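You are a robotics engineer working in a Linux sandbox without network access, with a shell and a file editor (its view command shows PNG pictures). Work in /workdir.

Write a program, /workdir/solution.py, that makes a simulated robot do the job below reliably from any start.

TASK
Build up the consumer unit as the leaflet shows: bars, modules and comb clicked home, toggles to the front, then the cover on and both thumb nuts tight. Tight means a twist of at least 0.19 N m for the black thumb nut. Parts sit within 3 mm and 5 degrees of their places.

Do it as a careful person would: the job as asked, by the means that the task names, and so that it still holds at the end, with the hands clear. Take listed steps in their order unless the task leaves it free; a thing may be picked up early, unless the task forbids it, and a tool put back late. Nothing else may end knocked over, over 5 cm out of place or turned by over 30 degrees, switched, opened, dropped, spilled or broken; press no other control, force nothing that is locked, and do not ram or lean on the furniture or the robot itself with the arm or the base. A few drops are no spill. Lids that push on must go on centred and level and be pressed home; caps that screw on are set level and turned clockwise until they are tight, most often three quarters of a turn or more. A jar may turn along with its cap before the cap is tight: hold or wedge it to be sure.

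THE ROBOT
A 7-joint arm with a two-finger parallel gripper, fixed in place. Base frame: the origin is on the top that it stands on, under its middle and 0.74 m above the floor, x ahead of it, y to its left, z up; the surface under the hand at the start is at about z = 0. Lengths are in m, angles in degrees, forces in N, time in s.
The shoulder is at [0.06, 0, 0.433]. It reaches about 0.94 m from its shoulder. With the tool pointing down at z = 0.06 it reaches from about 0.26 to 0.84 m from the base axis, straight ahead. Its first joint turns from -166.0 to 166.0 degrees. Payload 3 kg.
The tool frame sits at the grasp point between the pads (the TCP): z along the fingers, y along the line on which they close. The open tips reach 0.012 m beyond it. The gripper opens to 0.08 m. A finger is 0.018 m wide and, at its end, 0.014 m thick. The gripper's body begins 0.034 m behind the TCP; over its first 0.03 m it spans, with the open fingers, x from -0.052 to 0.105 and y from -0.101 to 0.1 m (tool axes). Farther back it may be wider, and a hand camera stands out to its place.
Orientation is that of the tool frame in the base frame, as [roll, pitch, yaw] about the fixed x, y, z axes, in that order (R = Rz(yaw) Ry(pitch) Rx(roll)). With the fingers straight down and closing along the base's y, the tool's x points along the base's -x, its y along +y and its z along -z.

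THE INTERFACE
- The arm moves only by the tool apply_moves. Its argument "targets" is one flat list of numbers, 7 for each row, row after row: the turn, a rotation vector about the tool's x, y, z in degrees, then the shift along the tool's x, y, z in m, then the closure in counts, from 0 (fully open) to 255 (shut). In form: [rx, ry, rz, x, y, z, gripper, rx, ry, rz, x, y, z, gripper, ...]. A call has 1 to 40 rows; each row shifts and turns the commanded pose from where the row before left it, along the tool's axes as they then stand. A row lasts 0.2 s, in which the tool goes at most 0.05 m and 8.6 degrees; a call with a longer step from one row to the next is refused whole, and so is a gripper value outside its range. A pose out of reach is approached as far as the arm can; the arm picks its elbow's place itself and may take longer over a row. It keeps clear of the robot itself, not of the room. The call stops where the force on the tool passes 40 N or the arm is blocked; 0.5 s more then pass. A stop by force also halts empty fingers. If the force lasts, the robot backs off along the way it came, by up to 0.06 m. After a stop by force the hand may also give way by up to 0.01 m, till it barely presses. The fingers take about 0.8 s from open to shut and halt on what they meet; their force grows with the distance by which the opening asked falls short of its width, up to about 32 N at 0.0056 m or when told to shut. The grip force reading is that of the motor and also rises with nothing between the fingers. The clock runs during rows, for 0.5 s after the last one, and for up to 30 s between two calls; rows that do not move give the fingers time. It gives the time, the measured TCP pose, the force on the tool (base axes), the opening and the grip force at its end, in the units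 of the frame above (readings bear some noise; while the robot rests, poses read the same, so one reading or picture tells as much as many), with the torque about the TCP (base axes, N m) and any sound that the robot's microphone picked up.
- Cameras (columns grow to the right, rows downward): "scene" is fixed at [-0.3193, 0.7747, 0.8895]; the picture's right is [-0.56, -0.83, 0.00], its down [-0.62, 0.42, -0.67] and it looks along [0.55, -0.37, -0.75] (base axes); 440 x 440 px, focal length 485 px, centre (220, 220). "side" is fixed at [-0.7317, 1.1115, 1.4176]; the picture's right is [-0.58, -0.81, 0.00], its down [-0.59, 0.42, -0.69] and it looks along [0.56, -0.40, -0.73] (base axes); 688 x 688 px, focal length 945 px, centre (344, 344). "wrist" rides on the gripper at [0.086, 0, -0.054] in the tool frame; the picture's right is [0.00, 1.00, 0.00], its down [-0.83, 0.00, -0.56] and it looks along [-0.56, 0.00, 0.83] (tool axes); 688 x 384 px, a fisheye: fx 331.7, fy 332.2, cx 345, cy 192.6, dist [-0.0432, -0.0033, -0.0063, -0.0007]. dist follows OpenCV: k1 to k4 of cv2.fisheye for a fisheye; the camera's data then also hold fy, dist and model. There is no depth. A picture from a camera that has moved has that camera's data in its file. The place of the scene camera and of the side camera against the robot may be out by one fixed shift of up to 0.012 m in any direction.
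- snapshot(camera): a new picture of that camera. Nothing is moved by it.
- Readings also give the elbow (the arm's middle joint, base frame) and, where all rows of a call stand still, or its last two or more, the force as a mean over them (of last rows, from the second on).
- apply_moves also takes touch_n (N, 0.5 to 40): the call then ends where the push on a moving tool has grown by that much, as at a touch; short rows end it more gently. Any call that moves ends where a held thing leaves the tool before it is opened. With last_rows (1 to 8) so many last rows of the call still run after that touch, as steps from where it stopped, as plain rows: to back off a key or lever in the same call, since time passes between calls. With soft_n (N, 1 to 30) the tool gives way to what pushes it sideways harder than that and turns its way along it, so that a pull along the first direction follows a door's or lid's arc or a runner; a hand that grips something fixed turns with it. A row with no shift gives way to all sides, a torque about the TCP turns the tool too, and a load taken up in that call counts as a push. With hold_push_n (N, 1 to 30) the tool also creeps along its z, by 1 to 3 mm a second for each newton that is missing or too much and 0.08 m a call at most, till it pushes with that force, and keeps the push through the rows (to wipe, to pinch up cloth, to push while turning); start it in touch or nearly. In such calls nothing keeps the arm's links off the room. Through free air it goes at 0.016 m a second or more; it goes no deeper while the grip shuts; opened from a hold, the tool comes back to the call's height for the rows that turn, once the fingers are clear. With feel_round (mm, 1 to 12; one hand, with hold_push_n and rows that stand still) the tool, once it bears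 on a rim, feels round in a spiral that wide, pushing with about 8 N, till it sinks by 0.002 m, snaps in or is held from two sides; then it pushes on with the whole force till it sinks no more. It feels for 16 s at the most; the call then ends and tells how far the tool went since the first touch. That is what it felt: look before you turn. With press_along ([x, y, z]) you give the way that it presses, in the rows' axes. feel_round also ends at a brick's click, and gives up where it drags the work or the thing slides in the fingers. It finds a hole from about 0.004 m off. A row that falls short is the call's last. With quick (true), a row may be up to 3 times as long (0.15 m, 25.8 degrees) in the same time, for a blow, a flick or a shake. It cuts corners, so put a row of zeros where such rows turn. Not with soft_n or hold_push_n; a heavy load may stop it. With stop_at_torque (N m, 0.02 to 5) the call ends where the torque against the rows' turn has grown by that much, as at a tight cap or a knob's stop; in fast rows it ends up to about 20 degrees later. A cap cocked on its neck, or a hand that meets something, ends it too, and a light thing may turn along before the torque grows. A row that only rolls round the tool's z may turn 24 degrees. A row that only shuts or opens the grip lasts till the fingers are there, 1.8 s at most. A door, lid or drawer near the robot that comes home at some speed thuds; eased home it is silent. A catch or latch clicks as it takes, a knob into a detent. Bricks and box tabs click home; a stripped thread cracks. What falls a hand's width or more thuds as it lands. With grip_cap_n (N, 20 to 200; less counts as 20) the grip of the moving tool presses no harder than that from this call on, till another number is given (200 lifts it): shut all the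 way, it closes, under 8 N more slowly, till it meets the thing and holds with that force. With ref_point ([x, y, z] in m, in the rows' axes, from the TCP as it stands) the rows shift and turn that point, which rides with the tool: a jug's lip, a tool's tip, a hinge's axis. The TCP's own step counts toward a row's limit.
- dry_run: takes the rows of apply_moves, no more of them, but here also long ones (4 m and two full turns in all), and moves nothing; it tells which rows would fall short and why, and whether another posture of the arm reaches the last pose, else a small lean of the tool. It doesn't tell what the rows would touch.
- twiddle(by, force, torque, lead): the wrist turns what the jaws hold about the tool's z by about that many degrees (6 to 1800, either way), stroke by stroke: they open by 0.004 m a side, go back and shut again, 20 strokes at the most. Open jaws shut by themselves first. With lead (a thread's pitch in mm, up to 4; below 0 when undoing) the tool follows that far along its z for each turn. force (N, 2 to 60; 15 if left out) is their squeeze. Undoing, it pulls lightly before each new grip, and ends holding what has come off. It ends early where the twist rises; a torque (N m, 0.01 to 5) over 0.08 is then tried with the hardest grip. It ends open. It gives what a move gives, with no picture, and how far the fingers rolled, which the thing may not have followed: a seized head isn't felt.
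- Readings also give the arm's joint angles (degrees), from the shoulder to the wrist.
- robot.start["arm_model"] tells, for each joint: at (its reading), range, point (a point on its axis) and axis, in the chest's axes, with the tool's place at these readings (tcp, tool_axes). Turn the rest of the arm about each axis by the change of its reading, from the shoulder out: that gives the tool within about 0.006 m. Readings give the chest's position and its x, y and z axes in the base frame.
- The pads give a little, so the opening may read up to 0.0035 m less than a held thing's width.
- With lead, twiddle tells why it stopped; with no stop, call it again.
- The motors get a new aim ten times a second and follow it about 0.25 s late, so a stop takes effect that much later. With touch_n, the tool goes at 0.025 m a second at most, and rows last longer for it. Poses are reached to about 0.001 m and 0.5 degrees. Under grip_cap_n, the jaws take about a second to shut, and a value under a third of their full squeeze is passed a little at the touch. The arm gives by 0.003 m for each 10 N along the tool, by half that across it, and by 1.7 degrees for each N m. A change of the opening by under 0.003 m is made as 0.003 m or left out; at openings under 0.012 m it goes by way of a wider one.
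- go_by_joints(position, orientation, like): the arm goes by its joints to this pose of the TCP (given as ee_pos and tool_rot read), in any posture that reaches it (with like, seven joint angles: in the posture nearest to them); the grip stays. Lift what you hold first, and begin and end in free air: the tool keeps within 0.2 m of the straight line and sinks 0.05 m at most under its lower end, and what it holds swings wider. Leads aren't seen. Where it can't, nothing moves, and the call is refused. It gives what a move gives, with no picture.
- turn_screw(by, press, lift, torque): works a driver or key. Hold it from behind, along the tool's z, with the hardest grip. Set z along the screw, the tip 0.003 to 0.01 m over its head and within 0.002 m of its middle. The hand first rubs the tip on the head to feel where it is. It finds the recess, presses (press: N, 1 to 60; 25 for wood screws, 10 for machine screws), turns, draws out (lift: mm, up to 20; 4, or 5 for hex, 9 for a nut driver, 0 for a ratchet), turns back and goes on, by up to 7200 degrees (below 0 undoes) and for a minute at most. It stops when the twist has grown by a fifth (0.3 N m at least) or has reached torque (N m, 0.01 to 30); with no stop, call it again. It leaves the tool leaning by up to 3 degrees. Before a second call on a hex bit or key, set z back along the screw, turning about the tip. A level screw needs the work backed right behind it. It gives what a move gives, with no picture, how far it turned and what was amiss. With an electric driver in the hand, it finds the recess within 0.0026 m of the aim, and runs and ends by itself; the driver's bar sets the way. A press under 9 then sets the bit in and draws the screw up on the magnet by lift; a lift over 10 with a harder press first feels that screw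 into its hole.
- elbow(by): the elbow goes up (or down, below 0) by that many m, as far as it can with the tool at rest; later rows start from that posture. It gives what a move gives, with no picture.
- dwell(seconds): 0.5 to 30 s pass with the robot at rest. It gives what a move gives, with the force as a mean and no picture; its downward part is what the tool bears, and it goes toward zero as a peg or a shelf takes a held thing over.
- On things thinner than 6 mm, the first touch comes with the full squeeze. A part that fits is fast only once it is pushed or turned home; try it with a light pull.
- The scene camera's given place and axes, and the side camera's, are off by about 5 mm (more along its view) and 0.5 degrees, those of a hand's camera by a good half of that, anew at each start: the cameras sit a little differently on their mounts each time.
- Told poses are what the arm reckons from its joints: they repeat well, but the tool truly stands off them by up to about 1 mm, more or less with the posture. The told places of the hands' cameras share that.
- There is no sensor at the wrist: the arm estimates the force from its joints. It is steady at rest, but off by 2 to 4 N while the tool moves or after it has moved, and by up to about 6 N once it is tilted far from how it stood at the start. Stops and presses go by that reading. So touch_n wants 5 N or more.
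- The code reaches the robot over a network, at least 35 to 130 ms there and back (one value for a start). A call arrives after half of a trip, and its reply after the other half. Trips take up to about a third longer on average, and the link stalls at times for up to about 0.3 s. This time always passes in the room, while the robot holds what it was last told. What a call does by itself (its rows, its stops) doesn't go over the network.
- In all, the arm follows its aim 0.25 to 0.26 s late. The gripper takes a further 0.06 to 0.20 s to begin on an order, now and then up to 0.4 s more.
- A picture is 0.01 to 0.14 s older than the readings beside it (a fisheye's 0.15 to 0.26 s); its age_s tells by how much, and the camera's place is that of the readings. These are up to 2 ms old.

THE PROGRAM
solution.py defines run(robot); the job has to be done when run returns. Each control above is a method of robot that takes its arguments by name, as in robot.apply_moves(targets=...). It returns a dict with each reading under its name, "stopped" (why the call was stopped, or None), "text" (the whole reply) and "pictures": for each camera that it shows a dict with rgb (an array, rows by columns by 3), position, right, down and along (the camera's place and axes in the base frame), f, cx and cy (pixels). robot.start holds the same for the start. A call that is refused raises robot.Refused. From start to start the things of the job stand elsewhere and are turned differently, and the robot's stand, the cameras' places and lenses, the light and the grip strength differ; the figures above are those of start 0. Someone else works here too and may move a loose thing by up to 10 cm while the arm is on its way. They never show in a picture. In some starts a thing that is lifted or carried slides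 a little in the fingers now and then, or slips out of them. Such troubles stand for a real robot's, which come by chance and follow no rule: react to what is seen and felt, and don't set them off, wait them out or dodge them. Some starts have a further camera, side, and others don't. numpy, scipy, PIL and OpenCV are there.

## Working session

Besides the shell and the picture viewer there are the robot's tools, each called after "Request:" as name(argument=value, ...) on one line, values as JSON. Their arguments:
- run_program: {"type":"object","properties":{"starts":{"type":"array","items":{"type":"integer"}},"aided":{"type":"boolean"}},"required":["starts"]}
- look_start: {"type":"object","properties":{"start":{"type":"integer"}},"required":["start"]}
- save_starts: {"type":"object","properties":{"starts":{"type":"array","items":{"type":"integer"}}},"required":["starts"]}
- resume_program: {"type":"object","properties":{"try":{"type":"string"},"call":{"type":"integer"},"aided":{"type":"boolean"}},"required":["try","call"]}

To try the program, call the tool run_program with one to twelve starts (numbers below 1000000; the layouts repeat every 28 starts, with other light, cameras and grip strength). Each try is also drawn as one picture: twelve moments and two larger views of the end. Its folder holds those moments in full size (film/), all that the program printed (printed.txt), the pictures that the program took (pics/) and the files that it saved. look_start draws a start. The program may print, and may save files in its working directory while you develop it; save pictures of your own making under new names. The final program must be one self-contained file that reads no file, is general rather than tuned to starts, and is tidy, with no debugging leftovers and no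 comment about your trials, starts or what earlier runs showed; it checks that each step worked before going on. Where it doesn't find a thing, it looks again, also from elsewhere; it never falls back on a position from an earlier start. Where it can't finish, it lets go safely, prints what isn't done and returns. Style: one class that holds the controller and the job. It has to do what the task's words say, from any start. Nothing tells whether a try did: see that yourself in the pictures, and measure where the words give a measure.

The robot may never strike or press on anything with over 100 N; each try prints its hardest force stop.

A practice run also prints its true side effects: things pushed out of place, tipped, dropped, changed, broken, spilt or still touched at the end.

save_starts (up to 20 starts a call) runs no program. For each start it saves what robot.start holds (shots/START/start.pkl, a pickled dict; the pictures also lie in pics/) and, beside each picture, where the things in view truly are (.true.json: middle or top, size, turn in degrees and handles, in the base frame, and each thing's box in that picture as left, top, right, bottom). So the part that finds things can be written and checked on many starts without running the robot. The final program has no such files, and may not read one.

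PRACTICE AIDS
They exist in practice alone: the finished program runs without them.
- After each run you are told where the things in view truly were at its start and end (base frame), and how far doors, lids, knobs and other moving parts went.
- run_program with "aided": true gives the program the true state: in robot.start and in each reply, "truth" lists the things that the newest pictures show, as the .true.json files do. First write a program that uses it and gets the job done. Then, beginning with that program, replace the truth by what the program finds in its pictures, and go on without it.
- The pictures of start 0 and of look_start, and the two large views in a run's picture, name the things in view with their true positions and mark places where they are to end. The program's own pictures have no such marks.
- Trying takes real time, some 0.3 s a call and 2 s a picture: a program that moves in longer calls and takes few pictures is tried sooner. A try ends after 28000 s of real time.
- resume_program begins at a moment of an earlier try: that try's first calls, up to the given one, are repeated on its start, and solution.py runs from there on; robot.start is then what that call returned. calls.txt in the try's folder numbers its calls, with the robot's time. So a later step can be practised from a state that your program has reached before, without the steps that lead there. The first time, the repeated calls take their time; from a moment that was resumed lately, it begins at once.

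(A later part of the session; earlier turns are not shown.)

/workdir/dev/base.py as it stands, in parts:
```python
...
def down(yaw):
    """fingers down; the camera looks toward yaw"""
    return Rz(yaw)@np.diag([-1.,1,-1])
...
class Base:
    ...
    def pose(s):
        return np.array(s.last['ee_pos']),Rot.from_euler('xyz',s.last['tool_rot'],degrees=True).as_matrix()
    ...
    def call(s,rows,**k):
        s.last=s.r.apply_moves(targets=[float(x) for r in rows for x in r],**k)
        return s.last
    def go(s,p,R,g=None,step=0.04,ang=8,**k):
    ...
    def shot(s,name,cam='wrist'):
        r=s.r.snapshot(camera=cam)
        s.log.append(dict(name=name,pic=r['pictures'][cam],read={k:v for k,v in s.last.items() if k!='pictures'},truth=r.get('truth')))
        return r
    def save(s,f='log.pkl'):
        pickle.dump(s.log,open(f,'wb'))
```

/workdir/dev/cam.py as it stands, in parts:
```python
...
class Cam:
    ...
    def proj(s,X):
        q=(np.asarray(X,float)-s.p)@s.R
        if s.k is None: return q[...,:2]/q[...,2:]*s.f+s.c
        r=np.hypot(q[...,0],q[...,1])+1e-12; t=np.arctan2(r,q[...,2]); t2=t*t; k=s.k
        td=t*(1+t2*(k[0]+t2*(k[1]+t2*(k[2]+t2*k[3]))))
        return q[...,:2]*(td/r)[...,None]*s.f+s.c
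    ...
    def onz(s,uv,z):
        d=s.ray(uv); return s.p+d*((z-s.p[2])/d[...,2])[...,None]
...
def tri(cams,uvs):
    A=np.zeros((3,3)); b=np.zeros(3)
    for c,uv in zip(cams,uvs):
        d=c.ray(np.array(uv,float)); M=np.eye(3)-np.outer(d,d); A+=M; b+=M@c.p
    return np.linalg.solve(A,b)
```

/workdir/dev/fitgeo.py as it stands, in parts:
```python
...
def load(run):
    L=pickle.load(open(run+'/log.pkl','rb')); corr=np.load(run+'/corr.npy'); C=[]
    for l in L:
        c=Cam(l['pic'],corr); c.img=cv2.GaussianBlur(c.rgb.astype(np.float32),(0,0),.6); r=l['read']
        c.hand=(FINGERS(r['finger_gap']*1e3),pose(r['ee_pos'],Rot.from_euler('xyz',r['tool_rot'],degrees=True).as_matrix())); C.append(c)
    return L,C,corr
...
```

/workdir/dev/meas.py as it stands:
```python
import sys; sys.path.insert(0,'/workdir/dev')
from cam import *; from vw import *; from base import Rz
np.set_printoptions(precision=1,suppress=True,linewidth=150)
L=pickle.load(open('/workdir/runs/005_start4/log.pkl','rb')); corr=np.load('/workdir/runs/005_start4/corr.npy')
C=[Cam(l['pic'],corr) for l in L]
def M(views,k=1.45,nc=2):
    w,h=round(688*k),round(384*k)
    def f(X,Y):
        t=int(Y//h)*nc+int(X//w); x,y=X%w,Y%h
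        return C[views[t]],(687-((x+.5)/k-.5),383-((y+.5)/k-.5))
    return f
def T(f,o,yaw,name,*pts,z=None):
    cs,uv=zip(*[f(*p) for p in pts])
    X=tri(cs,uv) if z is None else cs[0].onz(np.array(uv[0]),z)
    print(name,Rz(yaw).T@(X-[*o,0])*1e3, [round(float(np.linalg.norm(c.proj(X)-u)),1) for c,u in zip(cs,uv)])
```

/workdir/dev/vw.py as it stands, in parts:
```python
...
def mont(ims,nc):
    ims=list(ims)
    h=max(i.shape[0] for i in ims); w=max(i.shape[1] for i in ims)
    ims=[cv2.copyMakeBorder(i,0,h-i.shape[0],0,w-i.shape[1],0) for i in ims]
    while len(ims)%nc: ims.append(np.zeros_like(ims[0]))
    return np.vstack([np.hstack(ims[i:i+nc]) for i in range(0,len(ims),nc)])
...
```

View /workdir/v/b.png

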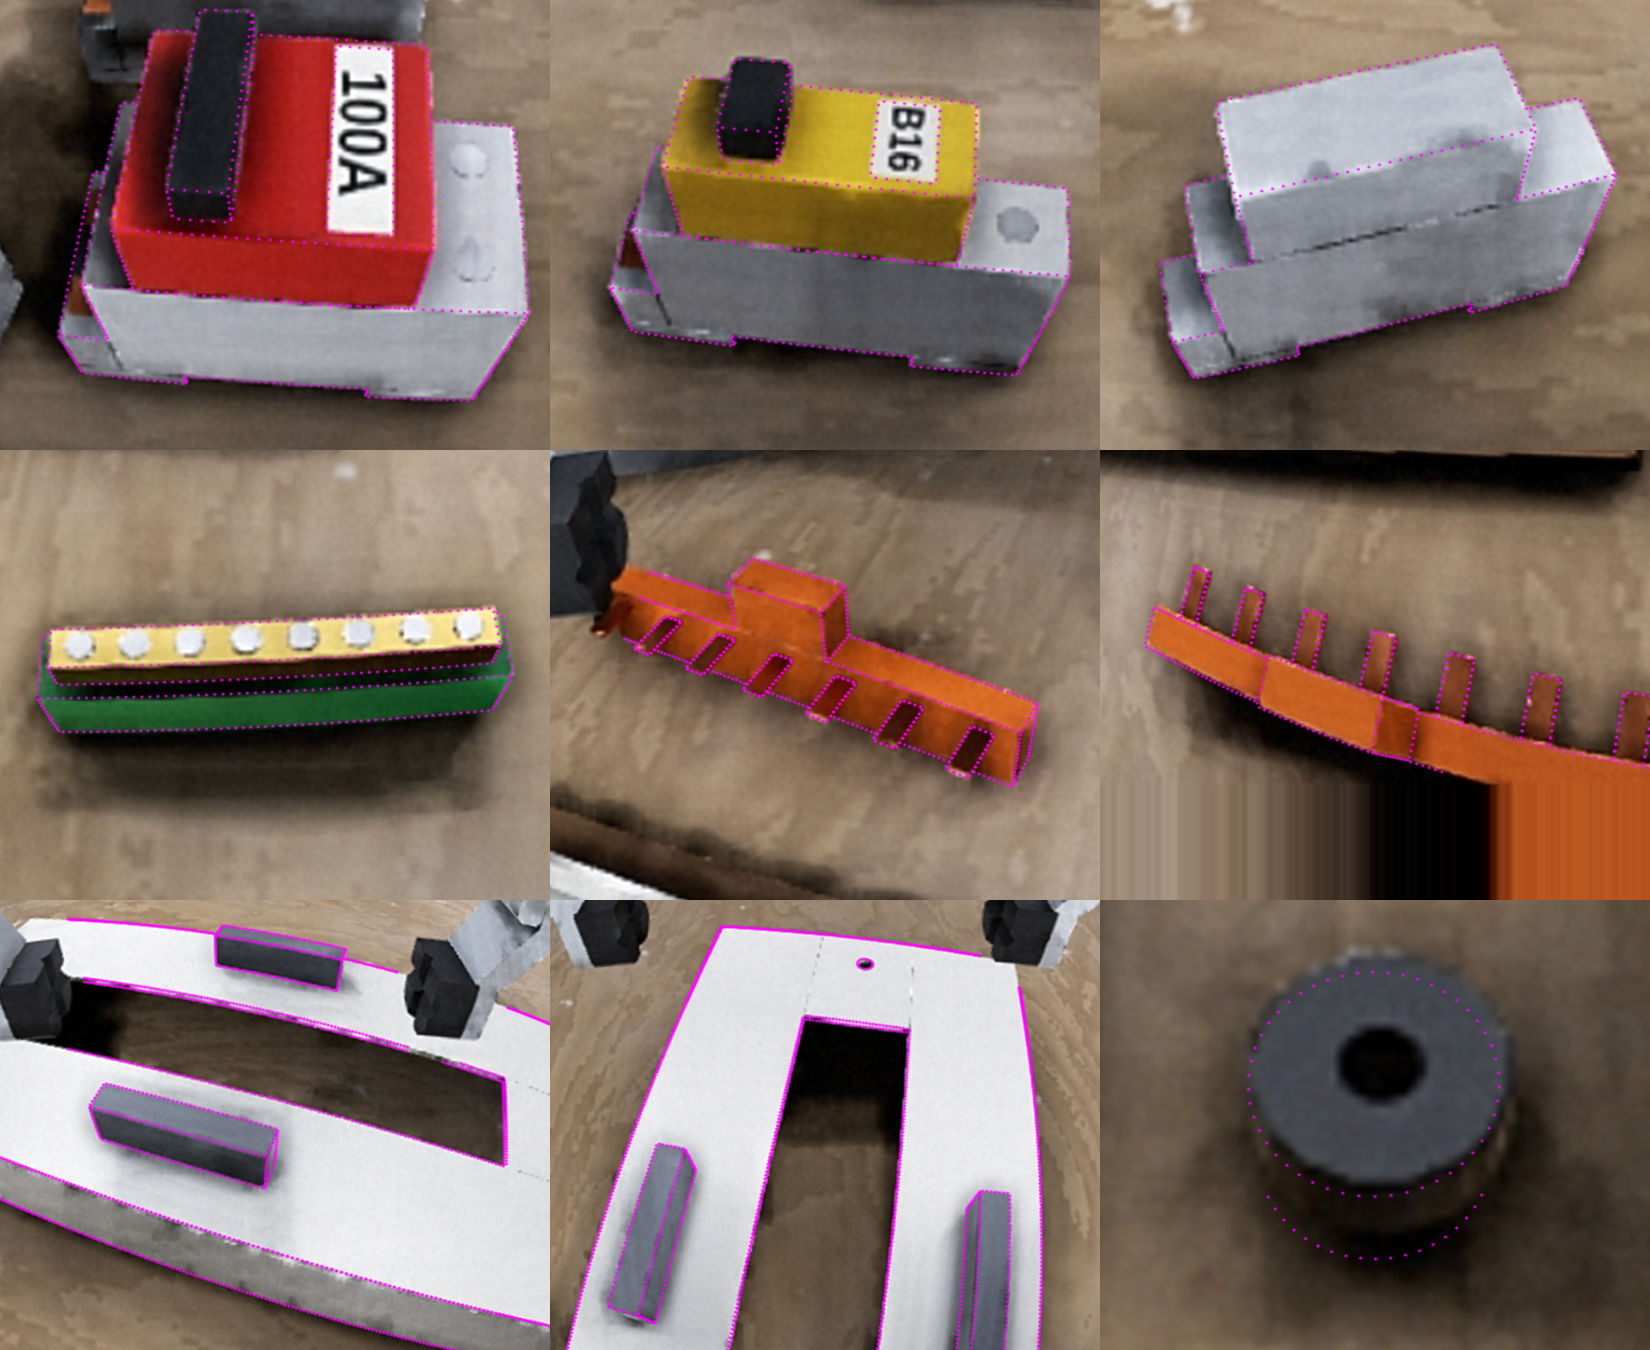

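```bash
cd /workdir; python3 - <<'E'
import json,numpy as np
for s in range(28):
    th=json.load(open(f'shots/{s}/pics/000_scene.true.json'))['things']
    c=[t for t in th if 'comb' in t['name']][0]; n=[t['centre'][:2] for t in th if 'nut' in t['name']]
    far=max((np.hypot(t['centre'][0]-.06,t['centre'][1]),t['name'][:6]) for t in th)
    cv=[t for t in th if 'cover' in t['name']][0]
    print(s,'comb',c['centre'][:2],c['yaw'],'r%.2f'%np.hypot(c['centre'][0]-.06,c['centre'][1]),'nut',min(n,key=lambda p:np.hypot(p[0]-.06,p[1])),'far %.3f %s'%far,'cover',cv['centre'][:2],cv['yaw'])
E
cat > solution.py <<'E'
import sys
sys.path.insert(0,'/workdir/dev')
from base import *
def run(robot):
    b=Base(robot)
    b.go([0.3,0.45,0.4],down(60))
    side=robot.start['pictures']['side']; sc=robot.start['pictures']['scene']
    for yaw in (-35,55,145):
        b.go([0.0,0.55,0.62],down(yaw+20)); b.shot('hand','scene'); b.shot('hand','side')
    Rt=Rot.from_euler('y',0,degrees=True).as_matrix()
    b.go([0.3,0.45,0.3],down(90))
    b.go([0.33,0.3,0.16],down(90))
    tgt=np.array([0.33,0.3,0.13])
    for i in range(4): b.go(tgt,down(90))
    for dz in (0.01,0.02): b.go(tgt-[0,0,dz],down(90),step=0.004)
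    for i in range(3):
        r=b.call([[0,0,0,0.0003,0,0,0]]); print(r['ee_pos'],r['tool_rot'])
    for i in range(3):
        r=b.call([[0,0,0,-0.0003,0,0,0]]); print(r['ee_pos'],r['tool_rot'])
    for i in range(3):
        r=b.call([[0,0,0,0,0,0,0]]); print(r['ee_pos'],r['tool_rot'])
    for g in (100,200,230,255):
        r=b.call([[0,0,0,0,0,0,g]]); print(g,r['finger_gap'],r['grasp_force'],r['time_s']); b.shot('g')
    p0,R0=b.pose()
    for p,yaw in (([0.17,0.162,0.035],90),([0.17,0.162,0.035],180),([0.17,0.162,0.035],0),([0.1,0.1,0.035],0),([0.347,0.751,0.06],120),([0.347,0.8,0.06],120)):
        rows=b.rows(p0,R0,np.array(p),down(yaw),0,1,360)
        r=robot.dry_run(targets=[float(x) for q in rows for x in q]); print(p,yaw,{k:v for k,v in r.items() if k not in('text',)})
    b.save()
E
```

```text
0 comb [0.17, 0.162] -95.0 r0.20 nut [0.296, 0.074] far 0.804 blank  cover [0.375, -0.052] 1.0
1 comb [0.28, 0.012] -149.0 r0.22 nut [0.208, -0.116] far 0.806 blank  cover [0.198, -0.304] -42.0
2 comb [0.267, 0.001] -131.0 r0.21 nut [0.178, -0.074] far 0.801 blank  cover [0.157, -0.266] -42.0
3 comb [0.223, 0.01] -152.0 r0.16 nut [0.207, -0.129] far 0.814 blank  cover [0.246, -0.366] -47.0
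4 comb [0.208, 0.153] -97.0 r0.21 nut [0.28, 0.062] far 0.783 green  cover [0.391, -0.075] -9.0
5 comb [0.194, 0.178] -101.0 r0.22 nut [0.257, 0.029] far 0.844 blank  cover [0.496, -0.069] -2.0
6 comb [0.19, 0.2] -96.0 r0.24 nut [0.319, 0.066] far 0.857 blank  cover [0.369, -0.106] 22.0
7 comb [0.172, 0.138] -78.0 r0.18 nut [0.294, 0.065] far 0.806 green  cover [0.38, -0.056] 0.0
8 comb [0.274, 0.029] -114.0 r0.22 nut [0.267, -0.178] far 0.746 blank  cover [0.182, -0.304] -50.0
9 comb [0.282, 0.005] -143.0 r0.22 nut [0.208, -0.112] far 0.794 blank  cover [0.168, -0.284] -34.0
10 comb [0.216, 0.133] -139.0 r0.21 nut [0.181, 0.03] far 0.814 blank  cover [0.262, -0.244] -31.0
11 comb [0.21, -0.001] -108.0 r0.15 nut [0.23, -0.13] far 0.761 blank  cover [0.221, -0.34] -57.0
12 comb [0.241, 0.076] -134.0 r0.20 nut [0.216, -0.117] far 0.705 blank  cover [0.232, -0.355] -35.0
13 comb [0.195, 0.162] -91.0 r0.21 nut [0.284, 0.078] far 0.778 blank  cover [0.359, -0.083] 13.0
14 comb [0.249, -0.008] -148.0 r0.19 nut [0.232, -0.129] far 0.746 blank  cover [0.258, -0.364] -39.0
15 comb [0.205, -0.008] -153.0 r0.15 nut [0.196, -0.13] far 0.791 yellow cover [0.225, -0.343] -43.0
16 comb [0.179, 0.184] -97.0 r0.22 nut [0.254, 0.067] far 0.820 blank  cover [0.342, -0.06] 4.0
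17 comb [0.207, -0.182] -177.0 r0.23 nut [0.038, -0.238] far 0.795 blank  cover [-0.103, -0.316] -89.0
18 comb [0.213, 0.212] -91.0 r0.26 nut [0.191, 0.062] far 0.822 blank  cover [0.319, -0.108] 1.0
19 comb [0.174, 0.209] -88.0 r0.24 nut [0.158, 0.075] far 0.811 blank  cover [0.339, -0.102] 9.0
20 comb [0.175, 0.216] -91.0 r0.24 nut [0.287, 0.06] far 0.828 blank  cover [0.415, -0.079] 8.0
21 comb [0.209, 0.015] -111.0 r0.15 nut [0.182, -0.103] far 0.792 yellow cover [0.195, -0.283] -44.0
22 comb [0.231, -0.021] -130.0 r0.17 nut [0.23, -0.144] far 0.753 yellow cover [0.171, -0.263] -41.0
23 comb [0.224, -0.049] -143.0 r0.17 nut [0.267, -0.163] far 0.780 green  cover [0.247, -0.366] -57.0
24 comb [0.266, 0.118] -109.0 r0.24 nut [0.243, -0.07] far 0.779 green  cover [0.195, -0.278] -49.0
25 comb [0.234, 0.019] -110.0 r0.18 nut [0.231, -0.156] far 0.801 blank  cover [0.226, -0.355] -54.0
26 comb [0.176, 0.165] -94.0 r0.20 nut [0.309, 0.066] far 0.798 blank  cover [0.344, -0.106] 3.0
27 comb [0.187, 0.16] -84.0 r0.20 nut [0.257, 0.092] far 0.810 blank  cover [0.38, -0.081] 2.0
```

Request:
run_program(starts=[0])

```text
start 0: the program ran to its end; ended at 33 s after 41 calls; force stops 0; side effects: none; picture: runs/006_start0/film.png
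truly, at the start (base frame, m): consumer unit middle [0.334, 0.3, 0.045], turned -94.0 degrees; white front cover middle [0.375, -0.052, 0.031], turned 1.0 degrees; main isolator middle [0.362, 0.546, 0.037], turned -98.0 degrees; trip module middle [0.412, 0.609, 0.037], turned -92.0 degrees; blue breaker middle [0.216, 0.532, 0.037], turned -91.0 degrees; blue breaker middle [0.141, 0.636, 0.037], turned -105.0 degrees; yellow breaker middle [0.248, 0.583, 0.037], turned -84.0 degrees; green breaker middle [0.243, 0.671, 0.037], turned -110.0 degrees; yellow breaker middle [0.167, 0.733, 0.037], turned -77.0 degrees; green breaker middle [0.424, 0.662, 0.037], turned -92.0 degrees; blank module middle [0.347, 0.751, 0.033], turned -59.0 degrees; blue neutral bar middle [0.181, 0.438, 0.013], turned -76.0 degrees; green earth bar middle [0.159, 0.312, 0.013], turned -105.0 degrees; orange busbar comb middle [0.17, 0.162, 0.02], turned -95.0 degrees; black thumb nut middle [0.296, 0.074, 0.008], turned -91.0 degrees; black thumb nut middle [0.441, 0.078, 0.008], turned -78.0 degrees
truly, at the end (base frame, m): consumer unit middle [0.334, 0.3, 0.045], turned -94.0 degrees; white front cover middle [0.375, -0.052, 0.031], turned 1.0 degrees; main isolator middle [0.362, 0.546, 0.037], turned -98.0 degrees; trip module middle [0.412, 0.609, 0.037], turned -92.0 degrees; blue breaker middle [0.216, 0.532, 0.037], turned -91.0 degrees; blue breaker middle [0.141, 0.636, 0.037], turned -105.0 degrees; yellow breaker middle [0.248, 0.583, 0.037], turned -84.0 degrees; green breaker middle [0.243, 0.671, 0.037], turned -110.0 degrees; yellow breaker middle [0.167, 0.733, 0.037], turned -77.0 degrees; green breaker middle [0.424, 0.662, 0.037], turned -92.0 degrees;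 blank module middle [0.347, 0.751, 0.033], turned -59.0 degrees; blue neutral bar middle [0.181, 0.438, 0.013], turned -76.0 degrees; green earth bar middle [0.159, 0.312, 0.013], turned -105.0 degrees; orange busbar comb middle [0.17, 0.162, 0.02], turned -95.0 degrees; black thumb nut middle [0.296, 0.074, 0.008], turned -91.0 degrees; black thumb nut middle [0.441, 0.078, 0.008], turned -78.0 degrees
q [37.0, 19.1, 7.4, 152.6, -17.2, 8.9, -29.2] None t 17.5
go [0.33 0.3  0.13] err mm [ 0.7 -0.1  0.2] deg [0.5 0.  0.2] F [-1.0, -0.4, 3.4] gap 0.0799 q [35.7, 19.2, 8.3, 152.8, -16.7, 8.2, -30.2] None t 18.2
go [0.33 0.3  0.13] err mm [-0.6  0.5  0.3] deg [-0.2 -0.1 -0.3] F [0.9, -0.8, 2.6] gap 0.0799 q [37.1, 19.1, 7.3, 152.6, -17.1, 8.9, -28.8] None t 19.0
go [0.33 0.3  0.12] err mm [ 0.3 -1.  -0.6] deg [-0.1  0.2  0.2] F [0.4, -0.3, 2.7] gap 0.0799 q [37.3, 21.2, 6.6, 152.0, -17.9, 7.4, -29.0] None t 20.1
go [0.33 0.3  0.11] err mm [-0.3  0.2  0.5] deg [-0.1  0.2  0.2] F [0.3, 0.9, 4.1] gap 0.0799 q [38.7, 23.1, 5.2, 151.3, -18.6, 6.2, -28.2] None t 21.3
[0.3297, 0.3002, 0.1107] [179.8, -0.1, -89.8]
[0.3297, 0.3002, 0.1107] [179.8, -0.1, -89.8]
[0.3291, 0.2991, 0.1105] [179.8, -0.1, -89.8]
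[0.3291, 0.2991, 0.1105] [179.8, -0.1, -89.8]
[0.3298, 0.3003, 0.1104] [179.8, -0.1, -89.8]
[0.3298, 0.3003, 0.1104] [179.8, -0.1, -89.8]
[0.3298, 0.3003, 0.1104] [179.8, -0.1, -89.8]
[0.3298, 0.3003, 0.1104] [179.8, -0.1, -89.8]
[0.3298, 0.3003, 0.1104] [179.8, -0.1, -89.8]
100 0.049 0.0 29.3
200 0.017 0.0 30.6
230 0.0082 0.0 31.6
255 0.0 24.5 32.6
[0.17, 0.162, 0.035] 90 {'stopped': None, 'would fall short': "row 1 (row 1: the arm would meet the robot's body; short by 0.099 m and 0.0 degrees; no clear posture reaches the last pose from here)", 'pictures': {}}
[0.17, 0.162, 0.035] 180 {'stopped': None, 'would fall short': "row 1 (row 1: the arm would meet the robot's body; short by 0.054 m and 21.0 degrees; no clear posture reaches the last pose from here)", 'pictures': {}}
[0.17, 0.162, 0.035] 0 {'stopped': None, 'would fall short': "row 1 (row 1: the arm would meet the robot's body; short by 0.059 m and 23.0 degrees; no clear posture reaches the last pose from here; it does with the tool turned by [0.0, 15.0, 0.0] degrees about the base axes)", 'pictures': {}}
[0.1, 0.1, 0.035] 0 {'stopped': None, 'would fall short': "row 1 (row 1: the arm would meet the robot's body; short by 0.127 m and 37.0 degrees; no clear posture reaches the last pose from here)", 'pictures': {}}
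[0.347, 0.751, 0.06] 120 {'stopped': None, 'would fall short': 'row 1 (row 1: the arm is stretched; short by 0.018 m and 1.0 degrees; no clear posture reaches the last pose from here)', 'pictures': {}}
[0.347, 0.8, 0.06] 120 {'stopped': None, 'would fall short': 'row 1 (row 1: the arm is stretched; short by 0.066 m and 4.0 degrees; no clear posture reaches the last pose from here)', 'pictures': {}}
```

```bash
cd /workdir; grep -A6 "^go \[0.33 0.3  0.16" runs/006_start0/printed.txt | cut -c1-150; python3 - <<'E'
import sys; sys.path.insert(0,'dev')
from cam import *; from vw import *
L=pickle.load(open('runs/006_start0/log.pkl','rb')); ims=[]
for l in L[:6]:
    c=Cam(l['pic']); r=l['read']; R=Rot.from_euler('xyz',r['tool_rot'],degrees=True).as_matrix(); p=np.array(r['ee_pos'])
    print(c.proj(p),c.rgb.shape)
    if c.rgb.shape[0]==440: continue
    uv=c.proj(p+[0,0,.08]); im=cv2.resize(cv2.getRectSubPix(c.rgb[:,:,::-1].copy(),(280,280),(float(uv[0]),float(uv[1]))),None,fx=2,fy=2,interpolation=cv2.INTER_CUBIC); ims.append(im)
cv2.imwrite('v/b.png',np.vstack([mont(ims,3),cv2.copyMakeBorder(mont([up(l['pic']['rgb'][230:,135:555],2) for l in (L[6],L[9])],2),0,0,0,0,0)]))
E
```

```text
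go [0.33 0.3  0.16] err mm [0.8 0.  0. ] deg [ 0.2 -0.2  0.4] F [-0.6, -0.2, 1.6] gap 0.0799 q [33.1, 13.1, 12.1, 154.3, -12.4, 12.8, -33.4] None t 15
go [0.33 0.3  0.13] err mm [ 0.8 -0.4  0.2] deg [-0.2 -0.1 -0.3] F [0.1, -0.3, 3.7] gap 0.0799 q [36.9, 19.1, 7.3, 152.5, -17.0, 8.9, -29.0] None t 16
go [0.33 0.3  0.13] err mm [-0.5  0.6  0.3] deg [-0.2 -0.1  0.2] F [-0.4, -0.8, 3.5] gap 0.0799 q [37.0, 19.1, 7.4, 152.6, -17.2, 8.9, -29.2] None t 1
go [0.33 0.3  0.13] err mm [ 0.7 -0.1  0.2] deg [0.5 0.  0.2] F [-1.0, -0.4, 3.4] gap 0.0799 q [35.7, 19.2, 8.3, 152.8, -16.7, 8.2, -30.2] None t 18.2
go [0.33 0.3  0.13] err mm [-0.6  0.5  0.3] deg [-0.2 -0.1 -0.3] F [0.9, -0.8, 2.6] gap 0.0799 q [37.1, 19.1, 7.3, 152.6, -17.1, 8.9, -28.8] None t 19
go [0.33 0.3  0.12] err mm [ 0.3 -1.  -0.6] deg [-0.1  0.2  0.2] F [0.4, -0.3, 2.7] gap 0.0799 q [37.3, 21.2, 6.6, 152.0, -17.9, 7.4, -29.0] None t 20
go [0.33 0.3  0.11] err mm [-0.3  0.2  0.5] deg [-0.1  0.2  0.2] F [0.3, 0.9, 4.1] gap 0.0799 q [38.7, 23.1, 5.2, 151.3, -18.6, 6.2, -28.2] None t 21.
[227.23888002 102.81279888] (440, 440, 3)
[365.15744927 249.37933762] (688, 688, 3)
[228.62085535 100.92152916] (440, 440, 3)
[366.16304756 248.02439809] (688, 688, 3)
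[228.62380713 101.77498913] (440, 440, 3)
[366.14735507 248.53866517] (688, 688, 3)
```

View /workdir/v/b.png

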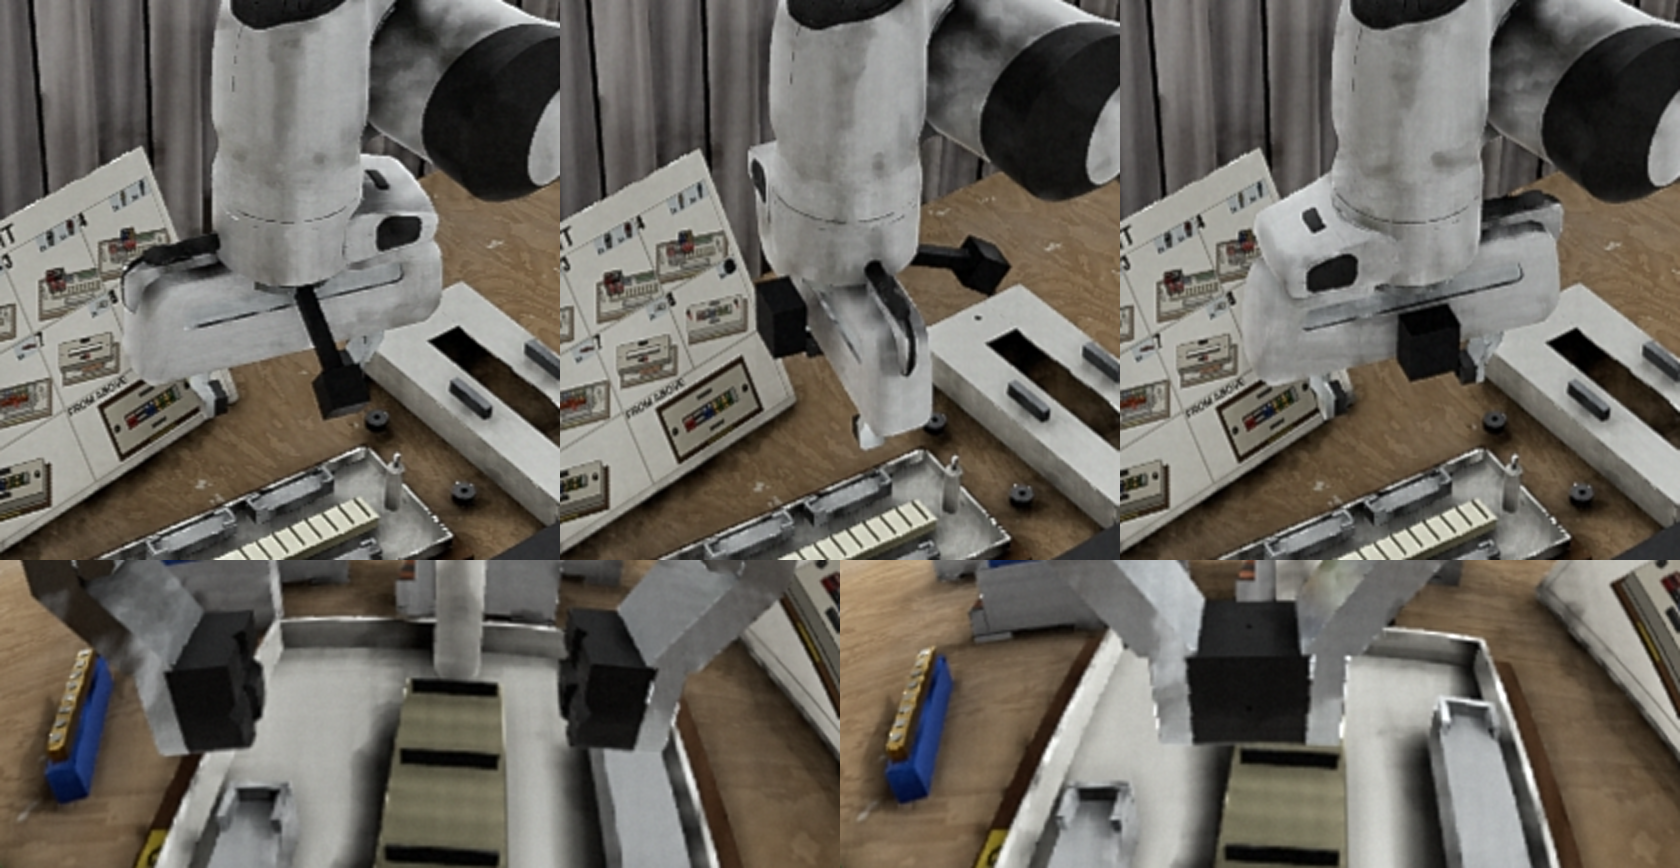

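```bash
cd /workdir; python3 - <<'E'
import sys; sys.path.insert(0,'dev')
from meas import *
f1=M((4,6,11,18,21,40)); f2=M((37,38,41,42))
def t(n,*a):
    cs,uv=zip(*a); X=tri(cs,uv); print(n,X*1e3,[round(float(np.linalg.norm(c.proj(X)-u)),1) for c,u in zip(cs,uv)])
t('A top',f1(1595,1198),f2(572,645),f2(890,168)); t('A bot',f1(1590,1237),f2(569,702),f2(838,243),f2(1593,611))
t('B top',f1(1128,1240),f2(48,718)); t('B bot',f1(1141,1266),f2(67,747))
for p in ((180,735),(250,757),(330,735)): c,uv=f2(*p); print('foot',c.onz(np.array(uv),0)*1e3)
# leaflet from start 0
L=pickle.load(open('runs/004_start0/log.pkl','rb')); corr=np.load('runs/004_start0/corr.npy'); C0=[Cam(l['pic'],corr) for l in L]
st=pickle.load(open('shots/0/start.pkl','rb')); w=Cam(st['pictures']['wrist'],corr); sd=Cam(st['pictures']['side'])
U=lambda X:Rz(-94).T@(X-[.334,.3,0])*1e3
g=lambda X,Y:(687-(X/2),383-(Y%768)/2)
print('leaf BL',U(tri([C0[0],C0[2]],[g(293,462),g(200,1199)])),'BR',U(tri([C0[0],C0[2]],[g(862,393),g(828,1117)])))
print('leaf TL',U(tri([C0[0],sd],[g(196,55),(136,220)])))
for s,tl,tr,bl,br in ((1,(826-688,222),(997-688,127),(889-688,357),None),(4,(799-688,934-688),(933-688,845-688),(876-688,1068-688),(1003-688,968-688)),(5,(1522-1376,897-688),(1686-1376,790-688),(1596-1376,1030-688),None),(3,(92,905-688),(250,763-688),(200,1063-688),None)):
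    import json
    st=pickle.load(open(f'shots/{s}/start.pkl','rb')); sd=Cam(st['pictures']['side']); u=json.load(open(f'shots/{s}/pics/000_side.true.json'))['things'][0]
    U=lambda X:Rz(u['yaw']).T@(X-[*u['centre'][:2],0])*1e3
    print(s,U(sd.onz(np.array(tl),.25)),U(sd.onz(np.array(tr),.25)),U(sd.onz(np.array(bl),0)))
E
```

```text
A top [145.8 216.2 101.8] [0.4, 1.1, 0.8]
A bot [145.6 217.6  69.5] [0.5, 0.7, 0.4, 0.4]
B top [ 146.7 -128.1  101.7] [0.7, 0.8]
B bot [ 140.7 -136.5   67. ] [1.6, 1.8]
foot [ 77.1 -77.4   0. ]
foot [109.8   8.8   0. ]
foot [93.1 68.1  0. ]
leaf BL [-295.   146.9    8. ] BR [101.3 218.3  34.6]
leaf TL [-331.4  288.6  268.3]
1 [-301.2  351.9  250. ] [125.4 365.5 250. ] [-305.4  189.6    0. ]
4 [-287.7  288.5  250. ] [137.8 339.1 250. ] [-278.8  132.2    0. ]
5 [-174.2  370.8  250. ] [264.7 314.6 250. ] [-201.7  196.4    0. ]
3 [-175.3  325.5  250. ] [246.1 357.1 250. ] [-175.9  159.2    0. ]
```

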